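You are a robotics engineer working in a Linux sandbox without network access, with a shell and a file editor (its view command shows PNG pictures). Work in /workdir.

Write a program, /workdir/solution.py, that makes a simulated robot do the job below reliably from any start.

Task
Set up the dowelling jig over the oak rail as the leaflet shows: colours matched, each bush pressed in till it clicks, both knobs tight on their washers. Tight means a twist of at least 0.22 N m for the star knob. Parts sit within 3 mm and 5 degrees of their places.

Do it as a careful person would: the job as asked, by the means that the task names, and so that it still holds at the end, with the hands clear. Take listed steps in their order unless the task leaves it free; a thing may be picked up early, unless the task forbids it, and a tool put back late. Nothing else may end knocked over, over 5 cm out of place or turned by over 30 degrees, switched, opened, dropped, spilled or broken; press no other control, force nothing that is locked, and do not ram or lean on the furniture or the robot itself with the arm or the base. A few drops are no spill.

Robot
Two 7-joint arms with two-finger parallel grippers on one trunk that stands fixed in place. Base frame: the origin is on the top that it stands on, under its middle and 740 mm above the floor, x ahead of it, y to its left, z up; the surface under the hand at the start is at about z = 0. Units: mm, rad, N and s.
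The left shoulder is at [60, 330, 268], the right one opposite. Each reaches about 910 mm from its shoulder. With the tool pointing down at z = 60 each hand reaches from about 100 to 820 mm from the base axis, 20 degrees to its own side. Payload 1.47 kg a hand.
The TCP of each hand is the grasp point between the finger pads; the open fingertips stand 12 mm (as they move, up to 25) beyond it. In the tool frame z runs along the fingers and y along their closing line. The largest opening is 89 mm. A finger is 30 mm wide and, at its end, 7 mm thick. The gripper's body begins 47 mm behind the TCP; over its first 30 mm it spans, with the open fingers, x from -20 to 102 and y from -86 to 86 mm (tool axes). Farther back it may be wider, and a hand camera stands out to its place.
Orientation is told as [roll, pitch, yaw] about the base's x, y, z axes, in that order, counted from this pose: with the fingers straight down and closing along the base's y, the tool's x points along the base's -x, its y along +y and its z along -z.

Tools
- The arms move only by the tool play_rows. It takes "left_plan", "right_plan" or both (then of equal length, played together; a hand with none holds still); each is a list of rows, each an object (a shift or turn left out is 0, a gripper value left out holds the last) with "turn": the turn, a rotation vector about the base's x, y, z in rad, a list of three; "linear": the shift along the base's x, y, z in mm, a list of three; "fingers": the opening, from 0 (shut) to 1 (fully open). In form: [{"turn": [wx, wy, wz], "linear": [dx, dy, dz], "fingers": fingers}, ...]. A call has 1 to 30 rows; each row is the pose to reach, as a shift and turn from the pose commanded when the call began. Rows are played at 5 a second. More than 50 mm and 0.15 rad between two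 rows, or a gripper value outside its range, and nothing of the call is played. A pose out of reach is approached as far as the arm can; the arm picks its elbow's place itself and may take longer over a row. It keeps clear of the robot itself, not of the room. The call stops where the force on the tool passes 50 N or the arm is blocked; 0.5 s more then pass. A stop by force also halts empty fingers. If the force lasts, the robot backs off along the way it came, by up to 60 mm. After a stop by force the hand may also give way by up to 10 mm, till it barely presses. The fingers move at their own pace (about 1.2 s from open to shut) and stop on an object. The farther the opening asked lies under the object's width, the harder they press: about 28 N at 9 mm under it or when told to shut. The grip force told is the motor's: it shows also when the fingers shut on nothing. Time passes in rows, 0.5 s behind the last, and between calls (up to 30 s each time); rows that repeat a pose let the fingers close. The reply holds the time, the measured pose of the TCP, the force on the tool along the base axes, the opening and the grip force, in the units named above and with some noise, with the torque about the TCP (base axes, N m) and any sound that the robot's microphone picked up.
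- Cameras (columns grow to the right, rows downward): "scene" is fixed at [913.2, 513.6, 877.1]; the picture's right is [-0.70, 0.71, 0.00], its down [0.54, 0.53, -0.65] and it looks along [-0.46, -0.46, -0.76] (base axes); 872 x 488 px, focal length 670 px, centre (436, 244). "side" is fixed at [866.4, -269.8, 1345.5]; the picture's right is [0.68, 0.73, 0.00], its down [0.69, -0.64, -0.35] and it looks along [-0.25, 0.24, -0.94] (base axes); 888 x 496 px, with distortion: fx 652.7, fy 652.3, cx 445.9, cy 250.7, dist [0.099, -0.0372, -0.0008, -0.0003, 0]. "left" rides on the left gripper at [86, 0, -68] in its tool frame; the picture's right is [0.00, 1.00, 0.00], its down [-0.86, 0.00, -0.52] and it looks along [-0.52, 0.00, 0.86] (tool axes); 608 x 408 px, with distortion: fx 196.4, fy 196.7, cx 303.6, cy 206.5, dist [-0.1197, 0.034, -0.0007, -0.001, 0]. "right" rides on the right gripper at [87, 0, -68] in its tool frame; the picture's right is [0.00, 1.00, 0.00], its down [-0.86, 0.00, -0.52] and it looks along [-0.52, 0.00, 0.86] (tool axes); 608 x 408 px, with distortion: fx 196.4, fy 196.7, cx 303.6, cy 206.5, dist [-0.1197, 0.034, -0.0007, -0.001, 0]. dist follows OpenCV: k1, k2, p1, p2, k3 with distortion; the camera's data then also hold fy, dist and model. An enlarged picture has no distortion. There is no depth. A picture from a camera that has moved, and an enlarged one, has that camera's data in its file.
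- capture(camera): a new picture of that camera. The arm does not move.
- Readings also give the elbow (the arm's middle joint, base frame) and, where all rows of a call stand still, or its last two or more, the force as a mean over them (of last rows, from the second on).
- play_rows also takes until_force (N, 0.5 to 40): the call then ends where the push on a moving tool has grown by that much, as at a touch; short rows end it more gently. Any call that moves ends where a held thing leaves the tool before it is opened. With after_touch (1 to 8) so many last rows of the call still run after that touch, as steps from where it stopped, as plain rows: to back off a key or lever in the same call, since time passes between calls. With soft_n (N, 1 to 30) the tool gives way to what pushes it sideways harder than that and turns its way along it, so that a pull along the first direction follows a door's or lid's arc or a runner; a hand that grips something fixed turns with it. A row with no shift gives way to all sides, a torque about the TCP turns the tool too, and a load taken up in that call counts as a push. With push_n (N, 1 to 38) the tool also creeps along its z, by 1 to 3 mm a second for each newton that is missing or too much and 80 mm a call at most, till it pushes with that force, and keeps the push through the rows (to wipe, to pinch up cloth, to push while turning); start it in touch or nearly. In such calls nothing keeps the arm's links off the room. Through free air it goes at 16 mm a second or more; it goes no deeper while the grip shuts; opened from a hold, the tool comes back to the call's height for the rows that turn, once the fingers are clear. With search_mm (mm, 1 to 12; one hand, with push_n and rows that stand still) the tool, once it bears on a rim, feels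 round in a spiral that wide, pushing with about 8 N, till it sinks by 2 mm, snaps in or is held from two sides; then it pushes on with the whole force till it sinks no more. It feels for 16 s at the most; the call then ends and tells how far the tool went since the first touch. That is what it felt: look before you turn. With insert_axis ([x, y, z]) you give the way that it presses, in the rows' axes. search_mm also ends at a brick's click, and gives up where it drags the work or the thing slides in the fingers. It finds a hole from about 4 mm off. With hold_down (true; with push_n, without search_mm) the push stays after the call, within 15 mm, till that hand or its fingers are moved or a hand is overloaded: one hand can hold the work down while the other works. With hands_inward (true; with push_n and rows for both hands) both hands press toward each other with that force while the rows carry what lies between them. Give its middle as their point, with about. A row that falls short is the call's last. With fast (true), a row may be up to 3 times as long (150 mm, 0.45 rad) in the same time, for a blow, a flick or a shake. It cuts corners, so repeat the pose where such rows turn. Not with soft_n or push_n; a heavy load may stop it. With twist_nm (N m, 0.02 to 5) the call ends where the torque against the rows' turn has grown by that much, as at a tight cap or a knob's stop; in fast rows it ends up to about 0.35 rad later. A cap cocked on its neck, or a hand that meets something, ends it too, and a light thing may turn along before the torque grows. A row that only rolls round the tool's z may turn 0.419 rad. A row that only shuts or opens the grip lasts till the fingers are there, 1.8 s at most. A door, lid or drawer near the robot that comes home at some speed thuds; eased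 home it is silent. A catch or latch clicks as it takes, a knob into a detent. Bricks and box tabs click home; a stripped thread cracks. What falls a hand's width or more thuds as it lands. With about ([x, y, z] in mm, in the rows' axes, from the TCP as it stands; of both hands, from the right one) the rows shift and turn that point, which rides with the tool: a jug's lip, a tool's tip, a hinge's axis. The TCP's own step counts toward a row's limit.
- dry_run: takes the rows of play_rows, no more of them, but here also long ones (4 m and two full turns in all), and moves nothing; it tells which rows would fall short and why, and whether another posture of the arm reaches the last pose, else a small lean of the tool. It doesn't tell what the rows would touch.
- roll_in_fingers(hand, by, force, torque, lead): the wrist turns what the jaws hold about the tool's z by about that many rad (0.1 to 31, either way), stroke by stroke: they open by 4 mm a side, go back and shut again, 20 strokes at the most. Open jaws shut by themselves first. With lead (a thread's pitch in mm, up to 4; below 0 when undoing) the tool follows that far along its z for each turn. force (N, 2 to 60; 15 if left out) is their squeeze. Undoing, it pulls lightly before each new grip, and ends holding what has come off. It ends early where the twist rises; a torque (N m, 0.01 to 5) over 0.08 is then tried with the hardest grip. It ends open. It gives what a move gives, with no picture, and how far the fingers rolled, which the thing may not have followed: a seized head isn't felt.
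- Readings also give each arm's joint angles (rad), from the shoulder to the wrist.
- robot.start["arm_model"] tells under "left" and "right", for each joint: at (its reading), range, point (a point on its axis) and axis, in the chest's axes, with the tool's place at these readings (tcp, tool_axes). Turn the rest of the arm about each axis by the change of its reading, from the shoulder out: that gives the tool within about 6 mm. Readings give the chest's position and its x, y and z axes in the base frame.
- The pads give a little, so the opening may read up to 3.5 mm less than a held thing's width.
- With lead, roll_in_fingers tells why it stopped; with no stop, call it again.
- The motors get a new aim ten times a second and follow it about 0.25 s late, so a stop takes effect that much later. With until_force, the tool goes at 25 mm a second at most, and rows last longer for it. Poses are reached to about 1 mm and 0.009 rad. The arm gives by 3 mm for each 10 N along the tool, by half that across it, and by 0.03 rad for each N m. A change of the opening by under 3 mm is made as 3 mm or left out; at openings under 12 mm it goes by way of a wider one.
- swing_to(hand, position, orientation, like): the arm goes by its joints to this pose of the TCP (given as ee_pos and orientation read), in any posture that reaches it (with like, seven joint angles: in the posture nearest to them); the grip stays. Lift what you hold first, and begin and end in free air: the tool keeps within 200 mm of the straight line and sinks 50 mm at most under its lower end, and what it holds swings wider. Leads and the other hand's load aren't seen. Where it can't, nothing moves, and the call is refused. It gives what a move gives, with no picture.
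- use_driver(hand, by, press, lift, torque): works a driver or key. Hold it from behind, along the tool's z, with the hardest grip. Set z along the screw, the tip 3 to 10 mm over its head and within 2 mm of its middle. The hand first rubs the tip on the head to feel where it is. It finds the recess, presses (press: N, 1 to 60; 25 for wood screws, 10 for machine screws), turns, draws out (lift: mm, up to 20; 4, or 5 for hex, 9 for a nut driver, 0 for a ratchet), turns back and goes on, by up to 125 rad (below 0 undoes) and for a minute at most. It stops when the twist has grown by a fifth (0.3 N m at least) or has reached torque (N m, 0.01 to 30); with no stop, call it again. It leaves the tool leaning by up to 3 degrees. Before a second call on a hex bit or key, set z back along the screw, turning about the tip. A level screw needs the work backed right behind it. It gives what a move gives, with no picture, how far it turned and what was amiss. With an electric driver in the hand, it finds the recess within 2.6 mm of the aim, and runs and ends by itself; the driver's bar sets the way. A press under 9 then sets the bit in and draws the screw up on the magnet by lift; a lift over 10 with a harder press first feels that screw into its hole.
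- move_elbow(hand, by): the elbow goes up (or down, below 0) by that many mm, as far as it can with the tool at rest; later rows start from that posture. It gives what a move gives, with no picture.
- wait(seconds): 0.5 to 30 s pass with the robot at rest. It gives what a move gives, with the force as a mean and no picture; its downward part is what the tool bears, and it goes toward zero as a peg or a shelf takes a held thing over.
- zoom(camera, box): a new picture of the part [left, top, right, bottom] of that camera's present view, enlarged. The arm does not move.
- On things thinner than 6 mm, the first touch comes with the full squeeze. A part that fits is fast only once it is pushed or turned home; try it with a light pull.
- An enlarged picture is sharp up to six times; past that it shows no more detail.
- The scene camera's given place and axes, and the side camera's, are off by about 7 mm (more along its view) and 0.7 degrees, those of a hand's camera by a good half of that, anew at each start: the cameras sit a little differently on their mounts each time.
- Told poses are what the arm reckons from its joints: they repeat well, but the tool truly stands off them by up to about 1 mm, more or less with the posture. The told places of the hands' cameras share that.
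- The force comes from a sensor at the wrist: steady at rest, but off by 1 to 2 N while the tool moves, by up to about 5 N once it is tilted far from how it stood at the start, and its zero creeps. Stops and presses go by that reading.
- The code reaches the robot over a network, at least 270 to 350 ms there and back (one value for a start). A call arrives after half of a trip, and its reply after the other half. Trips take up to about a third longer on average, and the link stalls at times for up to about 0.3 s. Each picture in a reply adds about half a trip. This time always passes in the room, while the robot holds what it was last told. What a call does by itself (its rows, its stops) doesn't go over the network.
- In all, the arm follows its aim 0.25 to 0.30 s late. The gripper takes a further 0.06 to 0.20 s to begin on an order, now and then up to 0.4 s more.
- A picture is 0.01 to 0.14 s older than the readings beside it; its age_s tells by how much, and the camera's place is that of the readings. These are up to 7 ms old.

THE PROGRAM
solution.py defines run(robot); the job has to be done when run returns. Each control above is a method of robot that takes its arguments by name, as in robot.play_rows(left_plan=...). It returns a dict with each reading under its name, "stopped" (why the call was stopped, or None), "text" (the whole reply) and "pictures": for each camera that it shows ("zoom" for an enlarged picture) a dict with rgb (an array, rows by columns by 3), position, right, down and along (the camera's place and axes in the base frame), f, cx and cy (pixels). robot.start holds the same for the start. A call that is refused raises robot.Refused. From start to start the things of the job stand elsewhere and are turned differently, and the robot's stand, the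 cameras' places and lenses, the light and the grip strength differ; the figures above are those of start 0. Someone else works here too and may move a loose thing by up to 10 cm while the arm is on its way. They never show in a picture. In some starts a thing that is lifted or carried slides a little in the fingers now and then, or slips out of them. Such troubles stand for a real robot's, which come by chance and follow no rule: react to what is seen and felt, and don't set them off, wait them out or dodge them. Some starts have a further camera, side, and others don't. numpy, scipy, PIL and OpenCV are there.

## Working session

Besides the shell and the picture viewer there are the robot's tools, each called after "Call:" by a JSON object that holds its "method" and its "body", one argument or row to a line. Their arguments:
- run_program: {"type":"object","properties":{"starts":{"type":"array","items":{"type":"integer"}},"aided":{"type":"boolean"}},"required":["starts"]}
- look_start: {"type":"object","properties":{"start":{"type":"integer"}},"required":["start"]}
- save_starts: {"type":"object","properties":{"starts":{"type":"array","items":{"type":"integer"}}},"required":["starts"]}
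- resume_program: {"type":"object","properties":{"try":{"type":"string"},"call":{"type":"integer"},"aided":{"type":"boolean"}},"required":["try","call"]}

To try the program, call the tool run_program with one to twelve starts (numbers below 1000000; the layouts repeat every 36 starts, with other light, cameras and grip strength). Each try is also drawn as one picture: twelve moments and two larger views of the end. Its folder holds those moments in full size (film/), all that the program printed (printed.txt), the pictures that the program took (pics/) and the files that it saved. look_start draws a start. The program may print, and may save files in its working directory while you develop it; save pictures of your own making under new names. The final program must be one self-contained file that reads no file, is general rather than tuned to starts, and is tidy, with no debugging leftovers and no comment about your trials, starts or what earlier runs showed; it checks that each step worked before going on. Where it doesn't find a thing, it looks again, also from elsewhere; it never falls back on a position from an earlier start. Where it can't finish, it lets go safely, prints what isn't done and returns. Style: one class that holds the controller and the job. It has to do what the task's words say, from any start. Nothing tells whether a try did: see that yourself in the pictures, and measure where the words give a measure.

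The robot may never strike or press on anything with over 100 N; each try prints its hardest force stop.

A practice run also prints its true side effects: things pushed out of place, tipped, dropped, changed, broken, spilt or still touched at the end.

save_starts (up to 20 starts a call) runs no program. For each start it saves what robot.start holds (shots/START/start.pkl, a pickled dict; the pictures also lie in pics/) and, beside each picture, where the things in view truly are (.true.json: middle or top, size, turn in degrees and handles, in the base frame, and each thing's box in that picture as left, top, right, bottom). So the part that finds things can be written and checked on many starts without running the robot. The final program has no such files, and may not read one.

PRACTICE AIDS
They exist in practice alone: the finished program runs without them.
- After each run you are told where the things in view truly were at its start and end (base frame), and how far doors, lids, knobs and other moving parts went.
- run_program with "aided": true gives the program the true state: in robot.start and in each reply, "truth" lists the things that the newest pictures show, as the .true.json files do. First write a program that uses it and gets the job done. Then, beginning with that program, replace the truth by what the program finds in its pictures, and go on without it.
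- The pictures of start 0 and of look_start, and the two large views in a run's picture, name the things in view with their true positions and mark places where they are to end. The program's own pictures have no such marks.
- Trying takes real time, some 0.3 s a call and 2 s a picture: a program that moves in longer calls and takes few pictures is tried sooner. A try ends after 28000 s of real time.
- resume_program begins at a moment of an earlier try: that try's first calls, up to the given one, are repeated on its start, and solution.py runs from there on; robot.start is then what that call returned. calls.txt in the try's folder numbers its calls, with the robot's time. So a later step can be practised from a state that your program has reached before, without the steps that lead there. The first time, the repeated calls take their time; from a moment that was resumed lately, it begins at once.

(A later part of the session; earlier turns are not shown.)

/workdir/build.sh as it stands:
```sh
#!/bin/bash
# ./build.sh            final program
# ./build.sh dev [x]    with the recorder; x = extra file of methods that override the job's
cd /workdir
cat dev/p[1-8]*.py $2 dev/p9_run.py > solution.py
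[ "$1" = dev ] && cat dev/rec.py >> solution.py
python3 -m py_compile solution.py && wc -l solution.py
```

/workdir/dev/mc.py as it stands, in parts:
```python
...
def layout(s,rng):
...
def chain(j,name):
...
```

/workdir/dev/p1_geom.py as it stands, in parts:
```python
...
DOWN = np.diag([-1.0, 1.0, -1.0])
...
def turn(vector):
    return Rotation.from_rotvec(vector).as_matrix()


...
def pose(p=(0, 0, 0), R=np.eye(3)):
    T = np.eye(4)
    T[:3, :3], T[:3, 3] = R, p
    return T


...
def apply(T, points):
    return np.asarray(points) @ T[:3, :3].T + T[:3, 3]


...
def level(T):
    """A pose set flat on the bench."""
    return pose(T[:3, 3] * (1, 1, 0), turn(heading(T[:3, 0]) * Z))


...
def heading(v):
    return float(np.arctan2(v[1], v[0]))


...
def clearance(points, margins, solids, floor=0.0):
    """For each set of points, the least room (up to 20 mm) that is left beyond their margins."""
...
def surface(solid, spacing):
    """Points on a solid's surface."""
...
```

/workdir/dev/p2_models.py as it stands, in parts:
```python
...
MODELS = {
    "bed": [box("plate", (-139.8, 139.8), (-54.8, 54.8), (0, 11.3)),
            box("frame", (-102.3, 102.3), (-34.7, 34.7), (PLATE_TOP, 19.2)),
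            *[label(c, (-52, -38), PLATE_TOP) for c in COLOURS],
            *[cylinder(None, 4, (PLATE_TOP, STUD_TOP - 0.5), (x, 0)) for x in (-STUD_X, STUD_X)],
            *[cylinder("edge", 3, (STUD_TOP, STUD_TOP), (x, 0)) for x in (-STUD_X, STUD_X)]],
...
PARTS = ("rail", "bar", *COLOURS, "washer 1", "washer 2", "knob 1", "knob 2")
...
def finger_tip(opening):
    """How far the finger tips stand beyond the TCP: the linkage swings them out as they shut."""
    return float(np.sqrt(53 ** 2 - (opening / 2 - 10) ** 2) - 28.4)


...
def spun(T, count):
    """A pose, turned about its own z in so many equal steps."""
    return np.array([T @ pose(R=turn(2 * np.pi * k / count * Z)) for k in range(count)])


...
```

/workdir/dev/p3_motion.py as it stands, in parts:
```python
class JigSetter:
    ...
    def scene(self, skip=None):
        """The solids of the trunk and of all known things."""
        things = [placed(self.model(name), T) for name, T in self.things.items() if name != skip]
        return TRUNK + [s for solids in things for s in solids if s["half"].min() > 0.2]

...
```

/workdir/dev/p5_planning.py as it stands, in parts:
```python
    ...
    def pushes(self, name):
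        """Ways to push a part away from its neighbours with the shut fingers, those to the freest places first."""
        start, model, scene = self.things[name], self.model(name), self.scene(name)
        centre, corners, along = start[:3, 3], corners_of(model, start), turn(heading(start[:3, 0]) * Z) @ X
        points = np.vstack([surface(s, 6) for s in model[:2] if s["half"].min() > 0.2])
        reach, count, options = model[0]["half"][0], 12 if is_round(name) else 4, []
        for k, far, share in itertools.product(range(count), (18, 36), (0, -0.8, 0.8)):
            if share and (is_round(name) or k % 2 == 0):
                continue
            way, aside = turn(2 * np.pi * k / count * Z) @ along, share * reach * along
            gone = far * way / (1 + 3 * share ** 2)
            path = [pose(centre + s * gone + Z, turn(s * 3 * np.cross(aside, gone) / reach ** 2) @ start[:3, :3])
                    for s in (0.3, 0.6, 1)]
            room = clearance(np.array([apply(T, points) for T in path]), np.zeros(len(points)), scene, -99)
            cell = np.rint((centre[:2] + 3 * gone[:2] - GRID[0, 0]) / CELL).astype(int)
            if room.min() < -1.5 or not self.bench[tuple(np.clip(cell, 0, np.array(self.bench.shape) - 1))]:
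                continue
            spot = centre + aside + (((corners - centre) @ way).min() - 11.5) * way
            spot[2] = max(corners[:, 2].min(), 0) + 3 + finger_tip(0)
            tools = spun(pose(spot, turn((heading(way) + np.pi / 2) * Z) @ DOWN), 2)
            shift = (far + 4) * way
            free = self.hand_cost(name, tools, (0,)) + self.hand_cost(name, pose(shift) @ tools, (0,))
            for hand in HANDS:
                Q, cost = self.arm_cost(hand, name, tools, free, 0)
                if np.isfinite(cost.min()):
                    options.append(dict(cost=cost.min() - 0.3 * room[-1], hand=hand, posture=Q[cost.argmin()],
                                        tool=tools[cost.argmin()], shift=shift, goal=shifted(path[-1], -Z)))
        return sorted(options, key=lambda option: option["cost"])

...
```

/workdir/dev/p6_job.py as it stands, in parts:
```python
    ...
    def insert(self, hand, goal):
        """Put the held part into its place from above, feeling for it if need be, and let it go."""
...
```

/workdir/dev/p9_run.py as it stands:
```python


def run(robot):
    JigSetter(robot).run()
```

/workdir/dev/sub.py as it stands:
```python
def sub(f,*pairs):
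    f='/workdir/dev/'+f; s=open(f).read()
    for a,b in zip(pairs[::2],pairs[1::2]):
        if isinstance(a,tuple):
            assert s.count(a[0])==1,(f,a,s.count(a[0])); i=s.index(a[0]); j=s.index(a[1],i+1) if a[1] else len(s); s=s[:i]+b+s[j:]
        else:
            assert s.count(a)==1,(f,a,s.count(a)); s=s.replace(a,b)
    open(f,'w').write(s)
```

View /workdir/m.png

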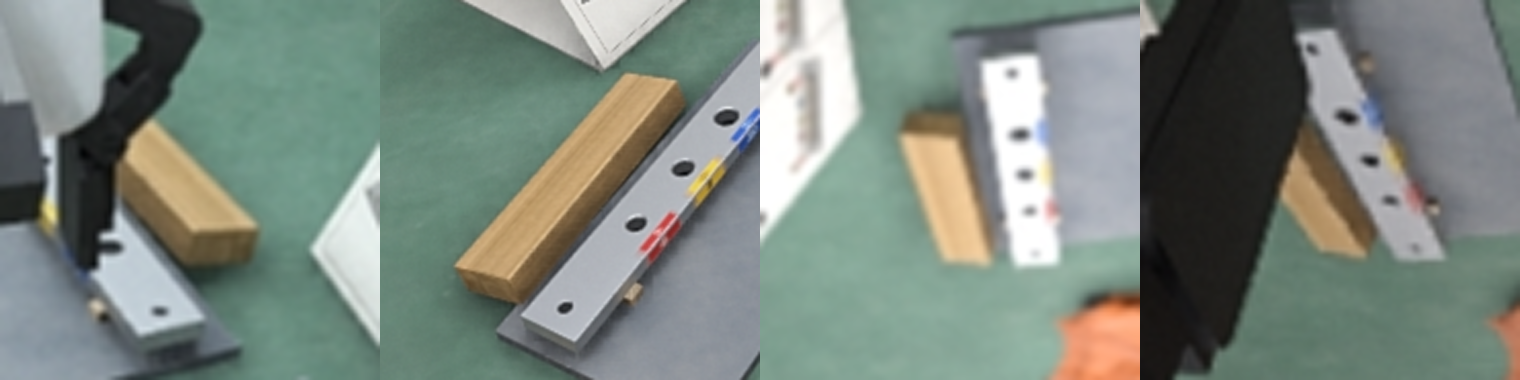

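```bash
cd /workdir && cat > /tmp/t15.py <<'E'
__name__='x'
exec(open('/workdir/dev/mc.py').read())
j=layout(7,np.random.default_rng(0))
T=j.things['rail']; j.things['rail']=pose(T[:3,3],turn(np.radians(-168)*Z)@turn(np.radians(-13)*X)); print(j.things['rail'][:3,2])
B=j.things['bar']; print(B)
j.things['tray']=pose(apply(level(B),(0,-40,0))[:3]*(1,1,0),level(B)[:3,:3]); print(j.things['tray'][:3,3])
print(chain(j,'rail'))
for seed in range(8):
    j=layout(14,np.random.default_rng(seed))
    for n in PARTS[:3]: j.things.pop(n,None); j.done.append(n)
    T=j.things['yellow']; P=np.vstack([surface(s,3) for s in MODELS['yellow'][:2]])
    c=clearance(apply(T,P)[None],np.zeros(len(P)),j.scene('yellow'),-99)[0]
    print(T[:3,2],'overlap %.1f'%c,chain(j,'yellow') if c>-2.5 else '')
E
python3 /tmp/t15.py; python3 - <<'E'
import cv2
im=cv2.imread('/workdir/shots/14/pics/000_scene.png'); cv2.imwrite('/workdir/m.png',cv2.resize(im[300:440,110:290],None,fx=4,fy=4,interpolation=cv2.INTER_CUBIC))
E
```

```text
[ 0.05 -0.22  0.97]
[[ -0.99   0.16   0.   810.  ]
 [ -0.16  -0.99   0.   -32.  ]
 [  0.     0.     1.    23.  ]
 [  0.     0.     0.     1.  ]]
[803.74   7.51   0.  ]
['Rh(6)']
[0.93 0.11 0.34] overlap -0.4 ['FAIL']
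[0.88 0.33 0.34] overlap -1.6 ['R0(5)', 'Rh']
[0.75 0.56 0.34] overlap -2.5 ['R0(4)', 'Rh']
[-0.56 -0.76  0.34] overlap -0.7 ['Rh(5)']
[0.79 0.5  0.34] overlap -2.0 ['R0(4)', 'Rh']
[-0.39  0.85  0.34] overlap -3.8 
[-0.82  0.47  0.34] overlap -2.0 ['PUSH', 'Rh(6)']
[-0.01  0.94  0.34] overlap -3.0 
```

View /workdir/m.png

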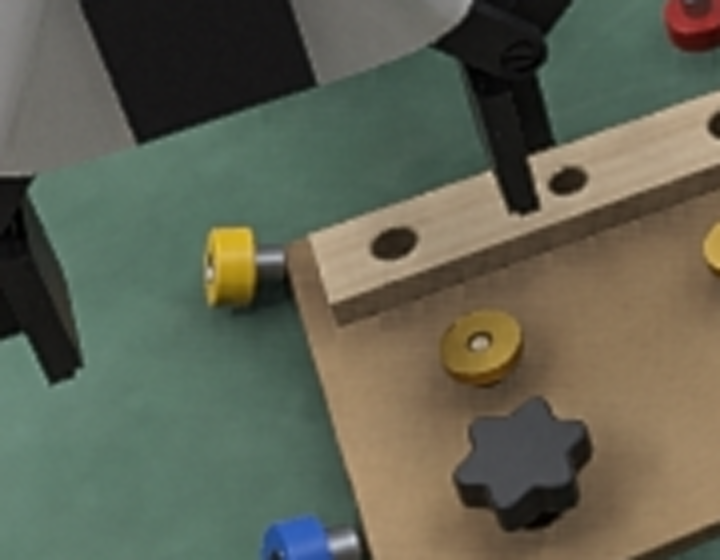

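```bash
cd /workdir && python3 - <<'E'
import sys; sys.path.insert(0,'dev')
from sub import sub
sub('p5_planning.py',
('''            spot[2] = max(corners''','''            shift = (far'''),
'''            tips = [z for z in max(corners[:, 2].min(), 0) + np.array([3, 12]) if z < corners[:, 2].max() - 6]
            tools = np.vstack([spun(pose((*spot[:2], z + finger_tip(0)), turn((heading(way) + np.pi / 2) * Z) @ DOWN), 2)
                               for z in tips or [3]])
''')
E
python3 /tmp/t15.py | sed -n 8p; cat dev/p1_geom.py
```

```text
[0.93 0.11 0.34] overlap -0.4 ['PUSH', 'Rh(5)']
"""Set up the dowelling jig: rail, guide bar, three bushes, two washers, two knobs.

Every thing is a small model of boxes and cylinders. The same models serve to
find the things in the pictures, to measure them in the fingers and to keep
the arms clear of them. Units are mm, rad and N; poses are 4 x 4 matrices.
"""
import functools
import itertools

import cv2
import numpy as np
from scipy.sparse.csgraph import dijkstra
from scipy.spatial.transform import Rotation

X, Y, Z = np.eye(3)
DOWN = np.diag([-1.0, 1.0, -1.0])
HANDS = ("left", "right")


# ---------------------------------------------------------------- geometry

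def turn(vector):
    return Rotation.from_rotvec(vector).as_matrix()


def turn_vector(R):
    return Rotation.from_matrix(R).as_rotvec()


def unit(v):
    return v / np.maximum(np.linalg.norm(v, axis=-1, keepdims=True), 1e-9)


def pose(p=(0, 0, 0), R=np.eye(3)):
    T = np.eye(4)
    T[:3, :3], T[:3, 3] = R, p
    return T


def inverse(T):
    return pose(-T[:3, :3].T @ T[:3, 3], T[:3, :3].T)


def apply(T, points):
    return np.asarray(points) @ T[:3, :3].T + T[:3, 3]


def shifted(T, shift):
    return pose(T[:3, 3] + shift, T[:3, :3])


def level(T):
    """A pose set flat on the bench."""
    return pose(T[:3, 3] * (1, 1, 0), turn(heading(T[:3, 0]) * Z))


def angle(a, b):
    return float(np.arccos(np.clip(unit(a) @ unit(b), -1, 1)))


def align(a, b):
    """The least turn that takes direction a to direction b."""
    axis = np.cross(a, b)
    if np.linalg.norm(axis) < 1e-6:
        axis = np.cross(a, X if abs(a[0]) < 0.9 else Y)
    return turn(unit(axis) * angle(a, b))


def heading(v):
    return float(np.arctan2(v[1], v[0]))


def wrapped(a, period=2 * np.pi):
    return (a + period / 2) % period - period / 2


def ramp(x, low, high):
    return np.clip((x - low) / (high - low), 0, 1)


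def box(paint, x, y, z, frame=np.eye(4), **extra):
    """A solid that spans the given (from, to) ranges of a frame."""
    ends = np.array([x, y, z], float)
    half = np.abs(ends[:, 1] - ends[:, 0]) / 2
    corners = np.array(list(itertools.product((-1, 1), repeat=3))) * half
    T = frame @ pose(ends.mean(1))
    return dict(paint=paint, T=T, half=half, round=0, corners=apply(T, corners), **extra)


def cylinder(paint, radius, z, at=(0, 0), **extra):
    half = np.array([radius, radius, abs(z[1] - z[0]) / 2])
    a = np.arange(48) * np.pi / 24
    corners = np.vstack([np.c_[np.cos(a), np.sin(a), np.full(48, s)] for s in (-1, 1)]) * half
    T = pose([*at, np.mean(z)])
    return dict(paint=paint, T=T, half=half, round=2, corners=apply(T, corners), **extra)


def ball(centre, radius):
    return dict(box(None, *[(c - radius, c + radius) for c in centre]), round=3)


def placed(solids, T):
    return [dict(s, T=T @ s["T"], corners=apply(T, s["corners"])) for s in solids]


def corners_of(solids, T=np.eye(4)):
    return apply(T, np.vstack([s["corners"] for s in solids]))


def lowest(solids, T):
    return float(corners_of(solids, T)[:, 2].min())


def distance(solid, points):
    """Signed distance of points from a solid."""
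    p = solid["T"][:3, :3].T @ (points - solid["T"][:3, 3]).reshape(-1, 3).T
    k = max(solid["round"], 1)
    p[k - 1] = np.sqrt((p[:k] ** 2).sum(0))
    p = np.abs(p[k - 1:]) - solid["half"][k - 1:, None]
    return (np.sqrt((np.maximum(p, 0) ** 2).sum(0)) + np.minimum(p.max(0), 0)).reshape(points.shape[:-1])


def clearance(points, margins, solids, floor=0.0):
    """For each set of points, the least room (up to 20 mm) that is left beyond their margins."""
    room = points[..., 2] - floor
    low, high = points.min((0, 1)), points.max((0, 1))
    for s in solids:
        near = margins.max() + 20
        a, b = s["corners"].min(0) - near, s["corners"].max(0) + near
        if (a < high).all() and (b > low).all():
            inside = np.ones(room.shape, bool)
            for i in range(3):
                inside &= (points[..., i] > a[i]) & (points[..., i] < b[i])
            room[inside] = np.minimum(room[inside], distance(s, points[inside]) - s.get("margin", 0))
    return np.minimum((room - margins).min(1), 20)


def surface(solid, spacing):
    """Points on a solid's surface."""
    steps = [np.linspace(-1, 1, int(np.ceil(2 * h / spacing)) + 1 + (h < 1e-6)) for h in solid["half"]]
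    p = np.array(list(itertools.product(*steps)))
    p = p[np.abs(p).max(1) == 1]
    if solid["round"]:
        p[:, :2] = unit(p[:, :2]) * np.abs(p[:, :2]).max(1, keepdims=True)
    return apply(solid["T"], p * solid["half"])


def trace(solid, origin, rays, grow=0.0):
    """How far along each ray it enters the solid; infinite where it misses."""
    R, half = solid["T"][:3, :3], np.maximum(solid["half"] + grow, 1e-3)
    o, d, k = (origin - solid["T"][:3, 3]) @ R, R.T @ rays.T + 1e-12, solid["round"]
    middle, width = -o[:, None] / d, half[:, None] / np.abs(d)
    near, far = (middle - width).max(0), (middle + width).min(0)
    if k:
        a, b = (d[:k] ** 2).sum(0), o[:k] @ d[:k]
        root = b * b - a * (o[:k] @ o[:k] - half[0] ** 2)
        width = np.sqrt(np.maximum(root, 0))
        near = np.maximum(near, (-b - width) / a)
        far = np.where(root > 0, np.minimum(far, (-b + width) / a), -np.inf)
    return np.where((near <= far) & (far > 0), near, np.inf)


# ---------------------------------------------------------------- pictures

def project(view, points):
    """Array coordinates (column, row) of points; far outside for those behind the lens."""
    p = (np.asarray(points) - view["T"][:3, 3]) @ view["T"][:3, :3]
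    depth = np.maximum(p[..., 2], 1e-3)
    x, y = np.clip(p[..., 0] / depth, -4, 4), np.clip(p[..., 1] / depth, -4, 4)
    if view["dist"] is not None:
        k1, k2, p1, p2, _ = view["dist"]
        r = np.minimum(x * x + y * y, 4.5)
        s = 1 + k1 * r + k2 * r * r
        x, y = (x * s + 2 * p1 * x * y + p2 * (r + 2 * x * x),
                y * s + p1 * (r + 2 * y * y) + 2 * p2 * x * y)
    uv = np.stack([x, y], -1) * view["f"] + view["centre"]
    return np.where(p[..., 2:] > 5, uv, -1e4)


def in_picture(view, uv, margin=1):
    rows, columns = view["rgb"].shape[:2]
    return ((uv >= margin) & (uv <= np.array([columns, rows]) - 1 - margin)).all(-1)


def rays_through(view, uv):
    flat = (np.asarray(uv, float).reshape(-1, 2) - view["centre"]) / view["f"]
    return unit(np.c_[flat, np.ones(len(flat))]) @ view["T"][:3, :3].T


def sample(image, uv):
    """Interpolated values of an image on a two-dimensional grid of coordinates."""
    return cv2.remap(image, uv.astype(np.float32), None, cv2.INTER_LINEAR, borderMode=cv2.BORDER_REPLICATE)


def likeness(paint, rgb):
    """How much colours look like a paint, from 0 to 1. The bench top has brightness 1."""
    r, g, b = np.moveaxis(rgb, -1, 0)
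    light = np.maximum(np.maximum(r, g), b)
    r, g, b = np.log(r + 0.04), np.log(g + 0.04), np.log(b + 0.04)
    warm, yellow = r - g, (r + g) / 2 - b
    if paint == "green":
        return ramp(warm, -0.09, -0.17) * ramp(np.abs(yellow), 0.32, 0.2)
    if paint == "red":
        glare = ramp(warm, 0.15, 0.28) * ramp(g - b, 0.1, 0.03)
        return np.maximum(ramp(warm, 0.42, 0.6) * ramp(yellow - warm, 0.25, 0.0), glare)
    if paint == "blue":
        return ramp(yellow, -0.25, -0.45) * ramp(light, 0.2, 0.35)
    if paint == "yellow":
        return ramp(yellow - warm, 0.45, 0.65) * ramp(light, 0.3, 0.5)
    if paint == "brass":
        glare = ramp(light, 1.65, 1.85) * ramp(warm, 0.15, 0.1) * ramp(yellow, 0.12, 0.25)
        return np.maximum(ramp(yellow - warm, 0.38, 0.55) * ramp(light, 0.3, 0.5), glare)
    if paint == "wood":
        return (ramp(warm, 0.04, 0.11) * ramp(warm, 0.55, 0.42) * ramp(yellow, 0.14, 0.26)
                * ramp(yellow - warm, 0.65, 0.48) * ramp(light, 0.35, 0.55))
    plain = ramp(np.abs(warm), 0.17, 0.09) * ramp(np.abs(yellow), 0.26, 0.15)
    if paint == "plate":
        return plain * ramp(light, 0.45, 0.7)
    if paint in ("steel", "bright"):
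        return plain * ramp(light, 0.2, 0.4)
    if paint == "paper":
        return ramp(np.abs(warm), 0.09, 0.04) * ramp(np.abs(yellow - 0.03), 0.13, 0.06) * ramp(light, 0.8, 1.15)
    if paint == "frame":
        return ramp(light, 1.0, 0.75) * ramp(warm, -0.12, -0.05) * ramp(warm, 0.4, 0.3)
    tinted = ramp(warm, -0.12, -0.2) * ramp(light, 0.3, 0.45)
    return ramp(light, 1.05, 0.75) * (1 - tinted) * ramp(np.abs(yellow) * light, 0.2, 0.1)


def filling(paint, rgb):
    """The likeness of colours within an outline, where glare may have bleached brass to white."""
    white = 0.6 * ramp(rgb.min(-1), 1.4, 1.65) if paint == "brass" else 0
    return np.maximum(likeness(paint, rgb), white)


def outline(view, corners, spacing):
    """Points on the outline of a convex body, with the outward normals in the picture."""
    camera = inverse(view["T"])
    if apply(camera, corners)[:, 2].min() < 30:
        corners = np.linspace(corners[:8, None], corners[:8], 12).reshape(-1, 3)
        corners = corners[apply(camera, corners)[:, 2] > 30]
        if len(corners) < 40:
            return np.zeros((0, 3)), np.zeros((0, 2))
    p = apply(camera, corners)
    flat = (p[:, :2] / p[:, 2:] * view["f"]).astype(np.float32)
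    hull = cv2.convexHull(flat, returnPoints=False)[:, 0]
    ring = np.r_[hull, hull[0]]
    run = np.r_[0, np.cumsum(np.linalg.norm(np.diff(flat[ring], axis=0), axis=1))]
    count = int(np.clip(run[-1] / spacing, 12, 240))
    at = (np.arange(count) + 0.5) * run[-1] / count
    side = np.searchsorted(run, at) - 1
    a, b = corners[ring[side]], corners[ring[side + 1]]
    points = a + (b - a) * ((at - run[side]) / (run[side + 1] - run[side]))[:, None]
    along = unit(project(view, points + 0.1 * unit(b - a)) - project(view, points))
    return points, np.c_[along[:, 1], -along[:, 0]]


def edges(view, solids, others=()):
    """The visible outline points of the painted solids: places, picture normals, solid numbers."""
    found = []
    for i, s in enumerate(solids):
        if s["paint"]:
            corners = s["corners"][np.argsort(s["corners"][:, 2])[4:]] if s["paint"] in PLATES else s["corners"]
            found.append((*outline(view, corners, 7), i))
    points, normals = np.vstack([f[0] for f in found]), np.vstack([f[1] for f in found])
    owner = np.concatenate([np.full(len(f[0]), f[2]) for f in found])
    keep = in_picture(view, project(view, points), 3)
    points, normals, owner = points[keep], normals[keep], owner[keep]
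    eye = view["T"][:3, 3]
    rays, depth = unit(points - eye), np.linalg.norm(points - eye, axis=1)
    paints = np.array([str(s["paint"]) for s in solids])[owner]
    keep = np.ones(len(points), bool)
    for i, s in enumerate([*solids, *others]):
        if s["half"].min() > 0.2:
            own = i < len(solids)
            hit = trace(s, eye, rays, -0.2 if own else 0.7)
            lost = np.isfinite(hit) & (paints == s["paint"]) & (own or s["paint"] == "dark")
            if s["paint"] == "plate":
                lost |= (paints == "bright") & np.isfinite(hit) & np.isinf(trace(s, eye, rays, -8))
            keep &= (owner == i) | ((hit > depth) & ~lost)
    return points[keep], normals[keep], owner[keep]


def match(view, solids, others, reach):
    """Pair a model's outlines with the picture's edges within about `reach` mm.

    Returns the points, for each the way in which a shift moves it across its
    edge, how far (mm) it has to go, and how well (0 to 1) an edge supports it.
    """
    points, normals, owner = edges(view, solids, others)
    if len(points) == 0:
        return points, points, np.zeros(0), np.zeros(0)
    uv = project(view, points)
    slope = np.stack([((project(view, points + 0.1 * e) - uv) * normals).sum(1) * 10 for e in np.eye(3)], 1)
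    scale = np.linalg.norm(slope, axis=1)
    sigma = np.maximum(reach * scale, 1.2)[:, None]
    offsets = np.linspace(-2.5, 2.5, 31) * sigma
    step = np.maximum(sigma / 6, 1.0)[..., None] * normals[:, None]
    line = uv[:, None] + offsets[..., None] * normals[:, None]
    inner, outer = sample(view["rgb"], line - step), sample(view["rgb"], line + step)
    light = cv2.dilate((inner + outer).mean(-1) / 2, np.ones((1, 13)))
    contrast = np.linalg.norm(inner - outer, axis=-1) / (0.2 + 0.85 * light)
    inner, outer = sample(view["rgb"], line - 2.5 * step), sample(view["rgb"], line + 2.5 * step)
    agree = np.ones_like(contrast)
    for i in np.unique(owner):
        paint, rows = solids[i]["paint"], owner == i
        if paint != "edge":
            inside = filling(paint, inner[rows])
            outside = likeness(paint, outer[rows])
            if paint in PLATES:
                outside *= ramp(outer[rows].mean(-1) / (inner[rows].mean(-1) + 0.01), 0.7, 0.9)
            agree[rows] = inside * (1 - 0.8 * outside)
    strength = ramp(contrast, 0.06, 3.0) ** 0.5 * (0.03 + agree)
    weight = (strength * contrast ** 0.5) ** 2 * np.exp(-0.5 * (offsets / sigma) ** 2) + 1e-12
    weight /= weight.sum(1, keepdims=True)
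    shift = (weight * offsets).sum(1)
    support = ramp((weight * strength).sum(1), 0.03, 0.2) * np.exp(-0.125 * (shift / sigma[:, 0]) ** 4)
    return points, slope / scale[:, None], shift / scale, support


def equations(view, solids, others, reach, centre):
    """Weighted rows that tie a small shift and a turn about a centre to the edges in a picture."""
    points, across, shift, support = match(view, solids, others, reach)
    weight = np.sqrt(support / (1 + (shift / reach) ** 2) / 8) / max(0.15, 0.4 * reach, view["doubt"])
    return np.c_[across, np.cross(points - centre, across)] * weight[:, None], shift * weight


def resemblance(view, solids, others):
    """How well a picture shows the solids, from 0 to 1, and what share of them is in sight."""
    corners, size = project(view, corners_of(solids)), np.array(view["rgb"].shape[1::-1])
    low, high = corners.min(0), corners.max(0) if corners.min() > -5e3 else 2 * size
    low, high = np.clip((low, high), -0.3 * size, 1.3 * size)
    if (high <= low).any() or corners.max() < -5e3:
        return 0.0, 0.0
    pad = 0.1 * (high - low).min()
    uv = np.stack(np.meshgrid(*np.linspace(low - pad, high + pad, 56).T), -1)
    eye, rays = view["T"][:3, 3], rays_through(view, uv)
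    depths = np.array([trace(s, eye, rays) - 0.05 * (s["half"].min() < 0.2) for s in solids])
    depth, nearest = depths.min(0), depths.argmin(0)
    hit = np.isfinite(depth)
    free = in_picture(view, uv).ravel()
    middle = np.linalg.norm(solids[0]["T"][:3, 3] - eye)
    for s in others:
        behind = np.where(hit, depth, np.inf if s["paint"] == solids[0]["paint"] else middle)
        free &= trace(s, eye, rays, 1.0) >= behind
    share = (hit & free).sum() / max(hit.sum(), 1)
    if share < 0.1:
        return 0.0, share
    rgb, paints = sample(view["rgb"], uv).reshape(-1, 3), np.array([str(s["paint"]) for s in solids])[nearest]
    scores, weights = [], []
    for paint in set(paints[hit & free]) - {"edge", "None"}:
        where = hit & free & (paints == paint)
        scores.append(filling(paint, rgb[where]).mean())
        weights.append(np.sqrt(where.sum()))
    fill = np.average(scores, weights=weights) if scores else 0.0
    if solids[0]["round"] and (free & ~hit).any():
        fill /= 1 + likeness(solids[0]["paint"], rgb[free & ~hit]).sum() / (hit & free).sum()
    _, _, shift, support = match(view, solids, others, 0.6)
    fit = (support * np.exp(-(shift / (0.6 + view["doubt"])) ** 2)).mean() if len(shift) else 0.0
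    return float(np.sqrt(fill * fit)), share


def in_line(view, solids, others):
    """Those of the other solids that may show in front of the given ones or behind them."""
    if not others:
        return []
    eye, corners = view["T"][:3, 3], corners_of(solids)
    sight = unit(corners.mean(0) - eye)
    cone = np.arccos((unit(corners - eye) @ sight).min()) + 0.08
    offsets = np.array([s["T"][:3, 3] for s in others]) - eye
    radii = np.linalg.norm([s["half"] for s in others], axis=1) / np.linalg.norm(offsets, axis=1)
    near = (radii > 1) | (np.arccos(unit(offsets) @ sight) < cone + np.arcsin(np.minimum(radii, 1)))
    return list(itertools.compress(others, near))


def fit(model, start, views, scene, spread, reaches, axes=np.eye(3)):
    """Move a model onto its edges in the views; returns its pose and how well they then show it.

    `spread` tells how far the start may be off: three shifts along and three turns about `axes`.
    """
    frame = np.kron(np.eye(2), axes)
    prior, T = frame @ np.diag(1 / np.square(spread)) @ frame.T, start
    others = [in_line(view, placed(model, T), scene + view["own"] + view["robot"]) for view in views]
    for reach in reaches:
        solids, centre = placed(model, T), T[:3, 3]
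        rows = [equations(view, solids, hiding, reach, centre) for view, hiding in zip(views, others)]
        J, misfit = np.vstack([r[0] for r in rows]), np.concatenate([r[1] for r in rows])
        gone = np.r_[centre - start[:3, 3], turn_vector(T[:3, :3] @ start[:3, :3].T)]
        step = np.linalg.solve(J.T @ J + prior, J.T @ misfit - prior @ gone)
        T = pose(centre + step[:3], turn(step[3:]) @ T[:3, :3])
    scores, shares = np.array([resemblance(view, placed(model, T), hiding)
                               for view, hiding in zip(views, others)]).T
    return T, float(scores @ shares / max(shares.sum(), 0.25))


# -------------------------------------------------------------- bench maps

CELL = 4.0
GRID = np.stack(np.meshgrid(np.arange(-40, 1040, CELL), np.arange(-720, 720, CELL), indexing="ij"), -1)


def blank(image, solid, grow):
    """Clear the cells of a map that lie under a solid or within `grow` mm of it."""
    cells = np.rint((solid["corners"][:, :2] - GRID[0, 0]) / CELL).astype(np.int32)
    hull = cv2.convexHull(np.ascontiguousarray(cells[:, ::-1]))
    cv2.polylines(cv2.fillConvexPoly(image, hull, 0), [hull], True, 0, max(1, int(2 * grow / CELL)))


def sight_map(view, solids):
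    """For every eighth pixel, how far the camera sees before it meets one of the solids."""
    rows, columns = view["rgb"].shape[:2]
    uv = np.stack(np.meshgrid(np.arange(0, columns + 7, 8), np.arange(0, rows + 7, 8)), -1)
    rays, depth = rays_through(view, uv), np.full(uv.size // 2, 3000.0)
    for s in solids:
        depth = np.minimum(depth, np.maximum(trace(s, view["T"][:3, 3], rays, 2.0), 0))
    return cv2.erode(depth.reshape(uv.shape[:2]).astype(np.float32), np.ones((2, 2)))


def paint_map(views, paint, height):
    """How much each cell of a level plane looks like a paint; steep and sharp views count most."""
    points = np.dstack([GRID, np.full(GRID.shape[:2], height)])
    total, weights = np.zeros(GRID.shape[:2]), np.full(GRID.shape[:2], 1e-4)
    for view in views:
        rough = in_picture(view, project(view, points[::10, ::10]), -40)
        if rough.any():
            cells = tuple(slice(max(10 * i.min() - 10, 0), 10 * i.max() + 10) for i in np.nonzero(rough))
            uv, offset = project(view, points[cells]), view["T"][:3, 3] - points[cells]
            far = np.linalg.norm(offset, axis=-1)
            weight = in_picture(view, uv) * (sample(view["sight"], uv / 8) > far - 25)
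            weight = weight * ((offset[..., 2] / far) ** 6 * (view["f"][0] / far) ** 2 if height < 40 else 1)
            total[cells] += weight * likeness(paint, sample(view["rgb"], uv))
            weights[cells] += weight
    return (total / weights).astype(np.float32)


def pattern(model):
    """Rings of points just inside and outside each painted face: (paint, points, weight of each)."""
    rings = []
    for s in model[:1] if model[0]["round"] else model:
        if s["paint"] not in (None, "edge"):
            thin = 2 if s["round"] else int(s["half"].argmin())
            wide = [i for i in range(3) if i != thin]
            half = s["half"][wide]
            inset = np.clip(0.1 * half.min(), 5, 12)
            if s["round"]:
                shape = np.array([turn(k * np.pi / 6 * Z)[:2, 0] for k in range(12)])
            else:
                shape = np.array(list(itertools.product(*[np.linspace(-1, 1, 3 + int(h ** 0.5 / 3)) for h in half])))
                shape = shape[np.abs(shape).max(1) == 1]
            for sign, size in ((1, np.maximum(half - inset, 0)), (-1, half + inset + 3)):
                points = np.tile(s["half"], (len(shape), 1))
                points[:, wide] = shape * size
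                rings.append((s["paint"], apply(s["T"], points), sign * half.sum() ** 0.5 / len(shape)))
    total = sum(weight * len(points) for _, points, weight in rings[::2])
    return [(paint, points, weight / total) for paint, points, weight in rings]


def sightings(model, heights, maps, area, count):
    """The likeliest level poses of a model in the paint maps, as (score, pose), the best first."""
    pad, (rows, columns) = 70, GRID.shape[:2]
    padded = functools.cache(lambda paint, level: np.pad(maps(paint, level), pad))
    best, choice = np.zeros((rows, columns), np.float32), np.zeros((rows, columns), int)
    yaws = [0] if model[0]["round"] else np.radians(np.arange(0, 360, 4))
    poses, rings = [pose(z * Z, turn(yaw * Z)) for z in heights for yaw in yaws], pattern(model)
    for number, T in enumerate(poses):
        score = np.zeros_like(best)
        for paint, points, weight in rings:
            for i, j, k in np.rint(apply(T, points) / (CELL, CELL, 12)).astype(int) + (pad, pad, 0):
                score += np.float32(weight) * padded(paint, 12 * max(k, 0))[i:i + rows, j:j + columns]
        choice[score > best] = number
        best = np.maximum(best, score * area)
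    found = []
    for _ in range(count):
        cell = np.unravel_index(best.argmax(), best.shape)
        if best[cell] > 0.12:
            found.append((float(best[cell]), shifted(poses[choice[cell]], (*GRID[cell], 0))))
        best[np.linalg.norm(GRID - GRID[cell], axis=-1) < 24] = 0
    return found


def blob_centre(views, solid, guess):
    """The point near a guess at which the views agree on a patch of a round solid's paint and size."""
    steps = np.arange(-21, 22, 1.5)
    heights = np.arange(max(3, guess[2] - 27), max(40, guess[2] + 15), 1.5)
    points = np.array(list(itertools.product(steps + guess[0], steps + guess[1], heights)))
    score = -(np.linalg.norm((points - guess) * (1, 1, 0.5), axis=1) / 70) ** 2
    for view in views:
        image = cv2.resize(filling(solid["paint"], view["rgb"][::2, ::2]), None, fx=0.5, fy=0.5)
        radius = solid["half"][0] * view["f"][0] / np.linalg.norm(guess - view["T"][:3, 3]) / 4
        image = cv2.GaussianBlur(image, (0, 0), 0.6 * radius) - 0.7 * cv2.GaussianBlur(image, (0, 0), 1.3 * radius)
        score += sample(image, project(view, points)[None] / 4)[0]
    return points[score.argmax()]


def fit_round(model, guess, views, scene):
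    """The pose and score of a round part near a guess, whichever way it stands or lies."""
    centre, spread = blob_centre(views, model[0], guess), (6, 6, 6, 0.4, 0.4, 0.4)
    turns = [turn(yaw * Z) @ turn(tilt * Y) for tilt in (0, np.pi) for yaw in (0, np.pi / 6)]
    turns += [turn(k * np.pi / 4 * Z) @ turn(1.4 * Y) for k in range(8)]
    fits = [fit(model, pose(centre, R), views, scene, spread, (4, 3, 2, 1.2)) for R in turns]
    fits = [fit(model, T @ pose(R=turn(spin * Z)), views, scene, spread, (2.5, 1.6, 1, 0.7, 0.5, 0.4))
            for T, _ in sorted(fits, key=lambda f: -f[1])[:3]
            for spin in ((0, np.pi / 6) if len(model) > 6 else (0,))]
    heights = [min(distance(s, T[None, :3, 3])[0] for s in scene if not s["round"]) for T, _ in fits]
    T, score = max(((T, score * ramp(lowest(model, T), -9, -3) * ramp(height, -2, 1))
                    for (T, score), height in zip(fits, heights)), key=lambda f: f[1])
    return shifted(T, max(-lowest(model, T), 0) * Z), score
```

```bash
cd /workdir && ./build.sh dev
free -m | head -2; du -sh runs; df -h /workdir | tail -1
```

```text
1886 solution.py
               total        used        free      shared  buff/cache   available
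Mem:            3984         341        3471          13         398        3643
1.2G	runs
/dev/vda        252G  2.8G   79G   4% /
```

Call:
{"method": "run_program", "body": {
  "starts": [46,57,40,53,45,54,43,44],
  "aided": true
}}

```text
start 46: the program ran to its end; ended at 164 s after 93 calls; force stops 0; side effects: none; picture: runs/021_start46/film.png
truly, at the start (base frame, mm): grey jig bed middle [263.0, 176.0, 33.0], turned 11.0 degrees; oak rail middle [260.0, 429.0, 21.0], turned -95.0 degrees; guide bar middle [338.0, 453.0, 23.0], turned -95.0 degrees; thick washer middle [302.0, -126.0, 20.0], turned -92.0 degrees; thick washer middle [299.0, -216.0, 20.0], turned -92.0 degrees; red drill bush middle [194.0, -192.0, 12.0], turned -35.0 degrees; yellow drill bush middle [249.0, -311.0, 12.0], turned -45.0 degrees; blue drill bush middle [312.0, -169.0, 21.0], turned 167.0 degrees; star knob middle [361.0, -91.0, 24.0], turned -28.0 degrees; star knob middle [376.0, -201.0, 24.0], turned -130.0 degrees; dowelling jig leaflet middle [566.0, 140.0, 133.0], turned -86.0 degrees; bush board middle [304.0, -172.0, 11.0], turned -92.0 degrees; guide bar board middle [303.0, 456.0, 9.0], turned -95.0 degrees
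truly, at the end (base frame, mm): grey jig bed middle [263.0, 176.0, 33.0], turned 11.0 degrees; oak rail middle [263.0, 176.0, 24.0], turned -169.0 degrees; guide bar middle [338.0, 453.0, 23.0], turned -95.0 degrees; thick washer middle [302.0, -126.0, 20.0], turned -92.0 degrees; thick washer middle [299.0, -216.0, 20.0], turned -92.0 degrees; red drill bush middle [194.0, -192.0, 12.0], turned -35.0 degrees; yellow drill bush middle [249.0, -311.0, 12.0], turned -45.0 degrees; blue drill bush middle [312.0, -169.0, 21.0], turned 167.0 degrees; star knob middle [361.0, -91.0, 24.0], turned -28.0 degrees; star knob middle [376.0, -201.0, 24.0], turned -130.0 degrees; dowelling jig leaflet middle [566.0, 140.0, 133.0], turned -86.0 degrees; bush board middle [304.0, -172.0, 11.0], turned -92.0 degrees; guide bar board middle [303.0, 456.0, 9.0], turned -95.0 degrees
CRASH KeyError: 'bed'

start 57: the program ran to its end; ended at 1277 s after 554 calls; force stops 0; side effects: none; picture: runs/021_start57/film.png
truly, at the start (base frame, mm): grey jig bed middle [274.0, 181.0, 33.0], turned 3.0 degrees; oak rail middle [250.0, 379.0, 21.0], turned -94.0 degrees; guide bar middle [327.0, 404.0, 23.0], turned -94.0 degrees; thick washer middle [299.0, -121.0, 20.0], turned -97.0 degrees; thick washer middle [288.0, -210.0, 20.0], turned -97.0 degrees; red drill bush middle [286.0, -267.0, 12.0], turned 27.0 degrees; yellow drill bush middle [187.0, -191.0, 12.0], turned 79.0 degrees; blue drill bush middle [195.0, -106.0, 12.0], turned -101.0 degrees; star knob middle [388.0, -136.0, 24.0], turned -36.0 degrees; star knob middle [348.0, -218.0, 24.0], turned -97.0 degrees; guide bar board middle [292.0, 407.0, 9.0], turned -94.0 degrees; dowelling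 jig leaflet middle [552.0, 75.0, 133.0], turned -96.0 degrees; bush board middle [297.0, -166.0, 11.0], turned -97.0 degrees
truly, at the end (base frame, mm): grey jig bed middle [274.0, 181.0, 33.0], turned 3.0 degrees; oak rail middle [274.0, 181.0, 24.0], turned -177.0 degrees; guide bar middle [274.0, 180.0, 42.0], turned 3.0 degrees; thick washer middle [156.0, 175.0, 51.0], turned 22.0 degrees; thick washer middle [392.0, 187.0, 51.0], turned -50.0 degrees; red drill bush middle [224.0, 178.0, 48.0], turned -88.0 degrees; yellow drill bush middle [274.0, 180.0, 48.0], turned -95.0 degrees; blue drill bush middle [324.0, 183.0, 49.0], turned 176.0 degrees; star knob middle [156.0, 175.0, 68.0], turned -12.0 degrees; star knob middle [392.0, 186.0, 68.0], turned -57.0 degrees; guide bar board middle [292.0, 407.0, 9.0], turned -94.0 degrees; orange work shirt middle [73.0, 780.0, 11.0], its own corners (two of the hem, then the upper outer ends) [[231.0, 825.0, 9.0], [231.0, 733.0, 10.0], [128.0, 680.0, 10.0], [128.0, 881.0, 10.0]], the middle of its top edge [256.0, 780.0, 2.0], 29% lying open
The jig is set up.

start 40: the program ran to its end; ended at 1117 s after 509 calls; force stops 0; side effects: none; picture: runs/021_start40/film.png
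truly, at the start (base frame, mm): grey jig bed middle [261.0, -99.0, 33.0], turned -179.0 degrees; oak rail middle [247.0, 317.0, 21.0], turned -98.0 degrees; guide bar middle [369.0, 299.0, 12.0], turned -97.0 degrees; thick washer middle [297.0, -225.0, 20.0], turned -90.0 degrees; thick washer middle [297.0, -315.0, 20.0], turned -90.0 degrees; red drill bush middle [297.0, -363.0, 21.0], turned -13.0 degrees; yellow drill bush middle [195.0, -326.0, 12.0], turned -168.0 degrees; blue drill bush middle [283.0, -274.0, 21.0], turned 73.0 degrees; star knob middle [358.0, -390.0, 18.0], turned -46.0 degrees; star knob middle [379.0, -293.0, 24.0], turned -155.0 degrees; dowelling jig leaflet middle [556.0, -66.0, 133.0], turned -82.0 degrees; bush board middle [300.0, -270.0, 11.0], turned -90.0 degrees
truly, at the end (base frame, mm): grey jig bed middle [261.0, -99.0, 33.0], turned -179.0 degrees; oak rail middle [261.0, -99.0, 24.0], turned -179.0 degrees; guide bar middle [261.0, -99.0, 42.0], turned -179.0 degrees; thick washer middle [378.0, -96.0, 51.0], turned -73.0 degrees; thick washer middle [143.0, -101.0, 51.0], turned -102.0 degrees; red drill bush middle [311.0, -98.0, 48.0], turned 8.0 degrees; yellow drill bush middle [261.0, -99.0, 48.0], turned 143.0 degrees; blue drill bush middle [211.0, -100.0, 49.0], turned 72.0 degrees; star knob middle [379.0, -96.0, 68.0], turned 94.0 degrees; star knob middle [143.0, -102.0, 68.0], turned 91.0 degrees; orange work shirt middle [73.0, 680.0, 11.0], its own corners (two of the hem, then the upper outer ends) [[230.0, 726.0, 9.0], [230.0, 634.0, 10.0], [128.0, 580.0, 10.0], [128.0, 781.0, 10.0]], the middle of its top edge [256.0, 680.0, 2.0], 29% lying open; guide bar board middle [287.0, 342.0, 9.0], turned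 -99.0 degrees
The jig is set up.

start 53: the program ran to its end; ended at 1245 s after 641 calls; force stops 0; side effects: none; picture: runs/021_start53/film.png
truly, at the start (base frame, mm): grey jig bed middle [392.0, -277.0, 33.0], turned 45.0 degrees; oak rail middle [230.0, -96.0, 21.0], turned -13.0 degrees; guide bar middle [330.0, 9.0, 6.0], turned 131.0 degrees; thick washer middle [581.0, -373.0, 20.0], turned -45.0 degrees; thick washer middle [645.0, -437.0, 20.0], turned -45.0 degrees; red drill bush middle [540.0, -474.0, 12.0], turned 54.0 degrees; yellow drill bush middle [605.0, -408.0, 21.0], turned -54.0 degrees; blue drill bush middle [503.0, -439.0, 12.0], turned 127.0 degrees; star knob middle [624.0, -330.0, 24.0], turned -45.0 degrees; star knob middle [557.0, -565.0, 15.0], turned 99.0 degrees; dowelling jig leaflet middle [504.0, 43.0, 133.0], turned -45.0 degrees; bush board middle [615.0, -403.0, 11.0], turned -45.0 degrees; guide bar board middle [198.0, 0.0, 9.0], turned -45.0 degrees
truly, at the end (base frame, mm): grey jig bed middle [392.0, -277.0, 33.0], turned 45.0 degrees; oak rail middle [392.0, -277.0, 24.0], turned -135.0 degrees; guide bar middle [393.0, -277.0, 42.0], turned 45.0 degrees; thick washer middle [476.0, -194.0, 51.0], turned -7.0 degrees; thick washer middle [645.0, -437.0, 20.0], turned -45.0 degrees; red drill bush middle [357.0, -313.0, 49.0], turned 74.0 degrees; yellow drill bush middle [393.0, -277.0, 49.0], turned -52.0 degrees; blue drill bush middle [428.0, -242.0, 49.0], turned 157.0 degrees; star knob middle [624.0, -330.0, 24.0], turned -45.0 degrees; star knob middle [557.0, -565.0, 15.0], turned 99.0 degrees; bush board middle [615.0, -403.0, 11.0], turned -45.0 degrees; dowelling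 jig leaflet middle [504.0, 43.0, 133.0], turned -45.0 degrees; guide bar board middle [171.0, -32.0, 9.0], turned -63.0 degrees
Setback: the fingers meet something over the bar.
Setback: the bar isn't where it was.
Setback: the bar isn't where it was.
Setback: the bar isn't where it was.
CRASH KeyError: 'bed'

start 45: the program ran to its end; ended at 1357 s after 579 calls; force stops 0; side effects: none; picture: runs/021_start45/film.png
truly, at the start (base frame, mm): grey jig bed middle [289.0, -165.0, 33.0], turned 33.0 degrees; oak rail middle [134.0, 50.0, 21.0], turned -54.0 degrees; guide bar middle [177.0, 118.0, 23.0], turned -54.0 degrees; thick washer middle [511.0, -303.0, 20.0], turned -45.0 degrees; thick washer middle [574.0, -366.0, 20.0], turned -45.0 degrees; red drill bush middle [467.0, -410.0, 12.0], turned -139.0 degrees; yellow drill bush middle [608.0, -478.0, 12.0], turned -122.0 degrees; blue drill bush middle [460.0, -332.0, 23.0], turned -45.0 degrees; star knob middle [580.0, -255.0, 24.0], turned -135.0 degrees; star knob middle [641.0, -325.0, 24.0], turned -79.0 degrees; dowelling jig leaflet middle [577.0, 18.0, 133.0], turned -49.0 degrees; bush board middle [544.0, -332.0, 11.0], turned -45.0 degrees
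truly, at the end (base frame, mm): grey jig bed middle [289.0, -165.0, 33.0], turned 33.0 degrees; oak rail middle [289.0, -165.0, 24.0], turned 33.0 degrees; guide bar middle [290.0, -165.0, 42.0], turned 33.0 degrees; thick washer middle [388.0, -102.0, 51.0], turned -13.0 degrees; thick washer middle [190.0, -230.0, 51.0], turned -129.0 degrees; red drill bush middle [248.0, -193.0, 48.0], turned 10.0 degrees; yellow drill bush middle [290.0, -165.0, 48.0], turned -110.0 degrees; blue drill bush middle [332.0, -138.0, 49.0], turned 24.0 degrees; star knob middle [388.0, -101.0, 68.0], turned -103.0 degrees; star knob middle [190.0, -229.0, 68.0], turned 167.0 degrees
Setback: the right arm stopped short: stopped (right hand): the held thing left the tool; the commanded pose is now the measured one.
The jig is set up.

start 54: the program ran to its end; ended at 1394 s after 648 calls; force stops 0; side effects: none; picture: runs/021_start54/film.png
truly, at the start (base frame, mm): grey jig bed middle [231.0, 211.0, 33.0], turned -1.0 degrees; oak rail middle [204.0, 472.0, 21.0], turned -90.0 degrees; guide bar middle [279.0, 501.0, 23.0], turned -90.0 degrees; thick washer middle [247.0, -75.0, 20.0], turned -90.0 degrees; thick washer middle [247.0, -165.0, 20.0], turned -90.0 degrees; red drill bush middle [147.0, -62.0, 12.0], turned 73.0 degrees; yellow drill bush middle [141.0, -123.0, 12.0], turned 85.0 degrees; blue drill bush middle [259.0, -32.0, 21.0], turned -64.0 degrees; star knob middle [308.0, -107.0, 24.0], turned -13.0 degrees; star knob middle [332.0, -201.0, 24.0], turned -131.0 degrees; dowelling jig leaflet middle [512.0, 171.0, 133.0], turned -85.0 degrees; bush board middle [250.0, -120.0, 11.0], turned -90.0 degrees; guide bar board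 middle [244.0, 501.0, 9.0], turned -90.0 degrees
truly, at the end (base frame, mm): grey jig bed middle [231.0, 211.0, 33.0], turned -2.0 degrees; oak rail middle [231.0, 211.0, 24.0], turned 178.0 degrees; guide bar middle [231.0, 211.0, 42.0], turned -2.0 degrees; thick washer middle [113.0, 214.0, 51.0], turned 51.0 degrees; thick washer middle [348.0, 208.0, 51.0], turned -69.0 degrees; red drill bush middle [181.0, 212.0, 48.0], turned 32.0 degrees; yellow drill bush middle [231.0, 211.0, 48.0], turned -12.0 degrees; blue drill bush middle [281.0, 209.0, 49.0], turned -40.0 degrees; star knob middle [113.0, 214.0, 68.0], turned -149.0 degrees; star knob middle [349.0, 208.0, 68.0], turned -91.0 degrees; guide bar board middle [244.0, 501.0, 9.0], turned -90.0 degrees
The jig is set up.

start 43: the program ran to its end; ended at 1290 s after 610 calls; force stops 0; side effects: none; picture: runs/021_start43/film.png
truly, at the start (base frame, mm): grey jig bed middle [559.0, 31.0, 33.0], turned 95.0 degrees; oak rail middle [850.0, -90.0, 17.0], turned -168.0 degrees; guide bar middle [810.0, -32.0, 23.0], turned -171.0 degrees; thick washer middle [272.0, 1.0, 20.0], turned 174.0 degrees; thick washer middle [182.0, 10.0, 20.0], turned 174.0 degrees; red drill bush middle [235.0, 102.0, 14.0], turned 158.0 degrees; yellow drill bush middle [140.0, 5.0, 21.0], turned 6.0 degrees; blue drill bush middle [292.0, 56.0, 23.0], turned 174.0 degrees; star knob middle [225.0, -3.0, 24.0], turned -96.0 degrees; star knob middle [178.0, -79.0, 24.0], turned -52.0 degrees; dowelling jig leaflet middle [559.0, -272.0, 133.0], turned -176.0 degrees; bush board middle [227.0, 2.0, 11.0], turned 174.0 degrees
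truly, at the end (base frame, mm): grey jig bed middle [559.0, 31.0, 33.0], turned 95.0 degrees; oak rail middle [559.0, 32.0, 24.0], turned -85.0 degrees; guide bar middle [559.0, 32.0, 42.0], turned 95.0 degrees; thick washer middle [550.0, 149.0, 51.0], turned 162.0 degrees; thick washer middle [569.0, -86.0, 51.0], turned 136.0 degrees; red drill bush middle [563.0, -18.0, 48.0], turned 71.0 degrees; yellow drill bush middle [559.0, 32.0, 48.0], turned -32.0 degrees; blue drill bush middle [555.0, 82.0, 49.0], turned -123.0 degrees; star knob middle [568.0, -86.0, 68.0], turned 80.0 degrees; star knob middle [549.0, 149.0, 68.0], turned 65.0 degrees
Setback: the blue has left the fingers.
The jig is set up.

start 44: the program ran to its end; ended at 1210 s after 548 calls; force stops 0; side effects: none; picture: runs/021_start44/film.png
truly, at the start (base frame, mm): grey jig bed middle [402.0, -241.0, 33.0], turned 51.0 degrees; oak rail middle [181.0, -11.0, 21.0], turned -52.0 degrees; guide bar middle [221.0, 60.0, 23.0], turned -52.0 degrees; thick washer middle [581.0, -373.0, 20.0], turned -45.0 degrees; thick washer middle [645.0, -437.0, 20.0], turned -45.0 degrees; red drill bush middle [537.0, -474.0, 12.0], turned 175.0 degrees; yellow drill bush middle [588.0, -530.0, 12.0], turned 140.0 degrees; blue drill bush middle [687.0, -485.0, 11.0], turned -24.0 degrees; star knob middle [559.0, -332.0, 24.0], turned -134.0 degrees; star knob middle [777.0, -441.0, 15.0], turned 44.0 degrees; dowelling jig leaflet middle [666.0, -95.0, 133.0], turned -50.0 degrees; bush board middle [615.0, -403.0, 11.0], turned -45.0 degrees; guide bar board middle [194.0, 38.0, 9.0], turned -52.0 degrees
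truly, at the end (base frame, mm): grey jig bed middle [402.0, -241.0, 33.0], turned 51.0 degrees; oak rail middle [402.0, -241.0, 24.0], turned -129.0 degrees; guide bar middle [402.0, -241.0, 42.0], turned 51.0 degrees; thick washer middle [328.0, -332.0, 51.0], turned -38.0 degrees; thick washer middle [476.0, -149.0, 51.0], turned -13.0 degrees; red drill bush middle [371.0, -280.0, 48.0], turned 179.0 degrees; yellow drill bush middle [402.0, -241.0, 48.0], turned 178.0 degrees; blue drill bush middle [434.0, -202.0, 49.0], turned -146.0 degrees; star knob middle [476.0, -149.0, 68.0], turned -113.0 degrees; star knob middle [328.0, -332.0, 68.0], turned -24.0 degrees
The jig is set up.
```

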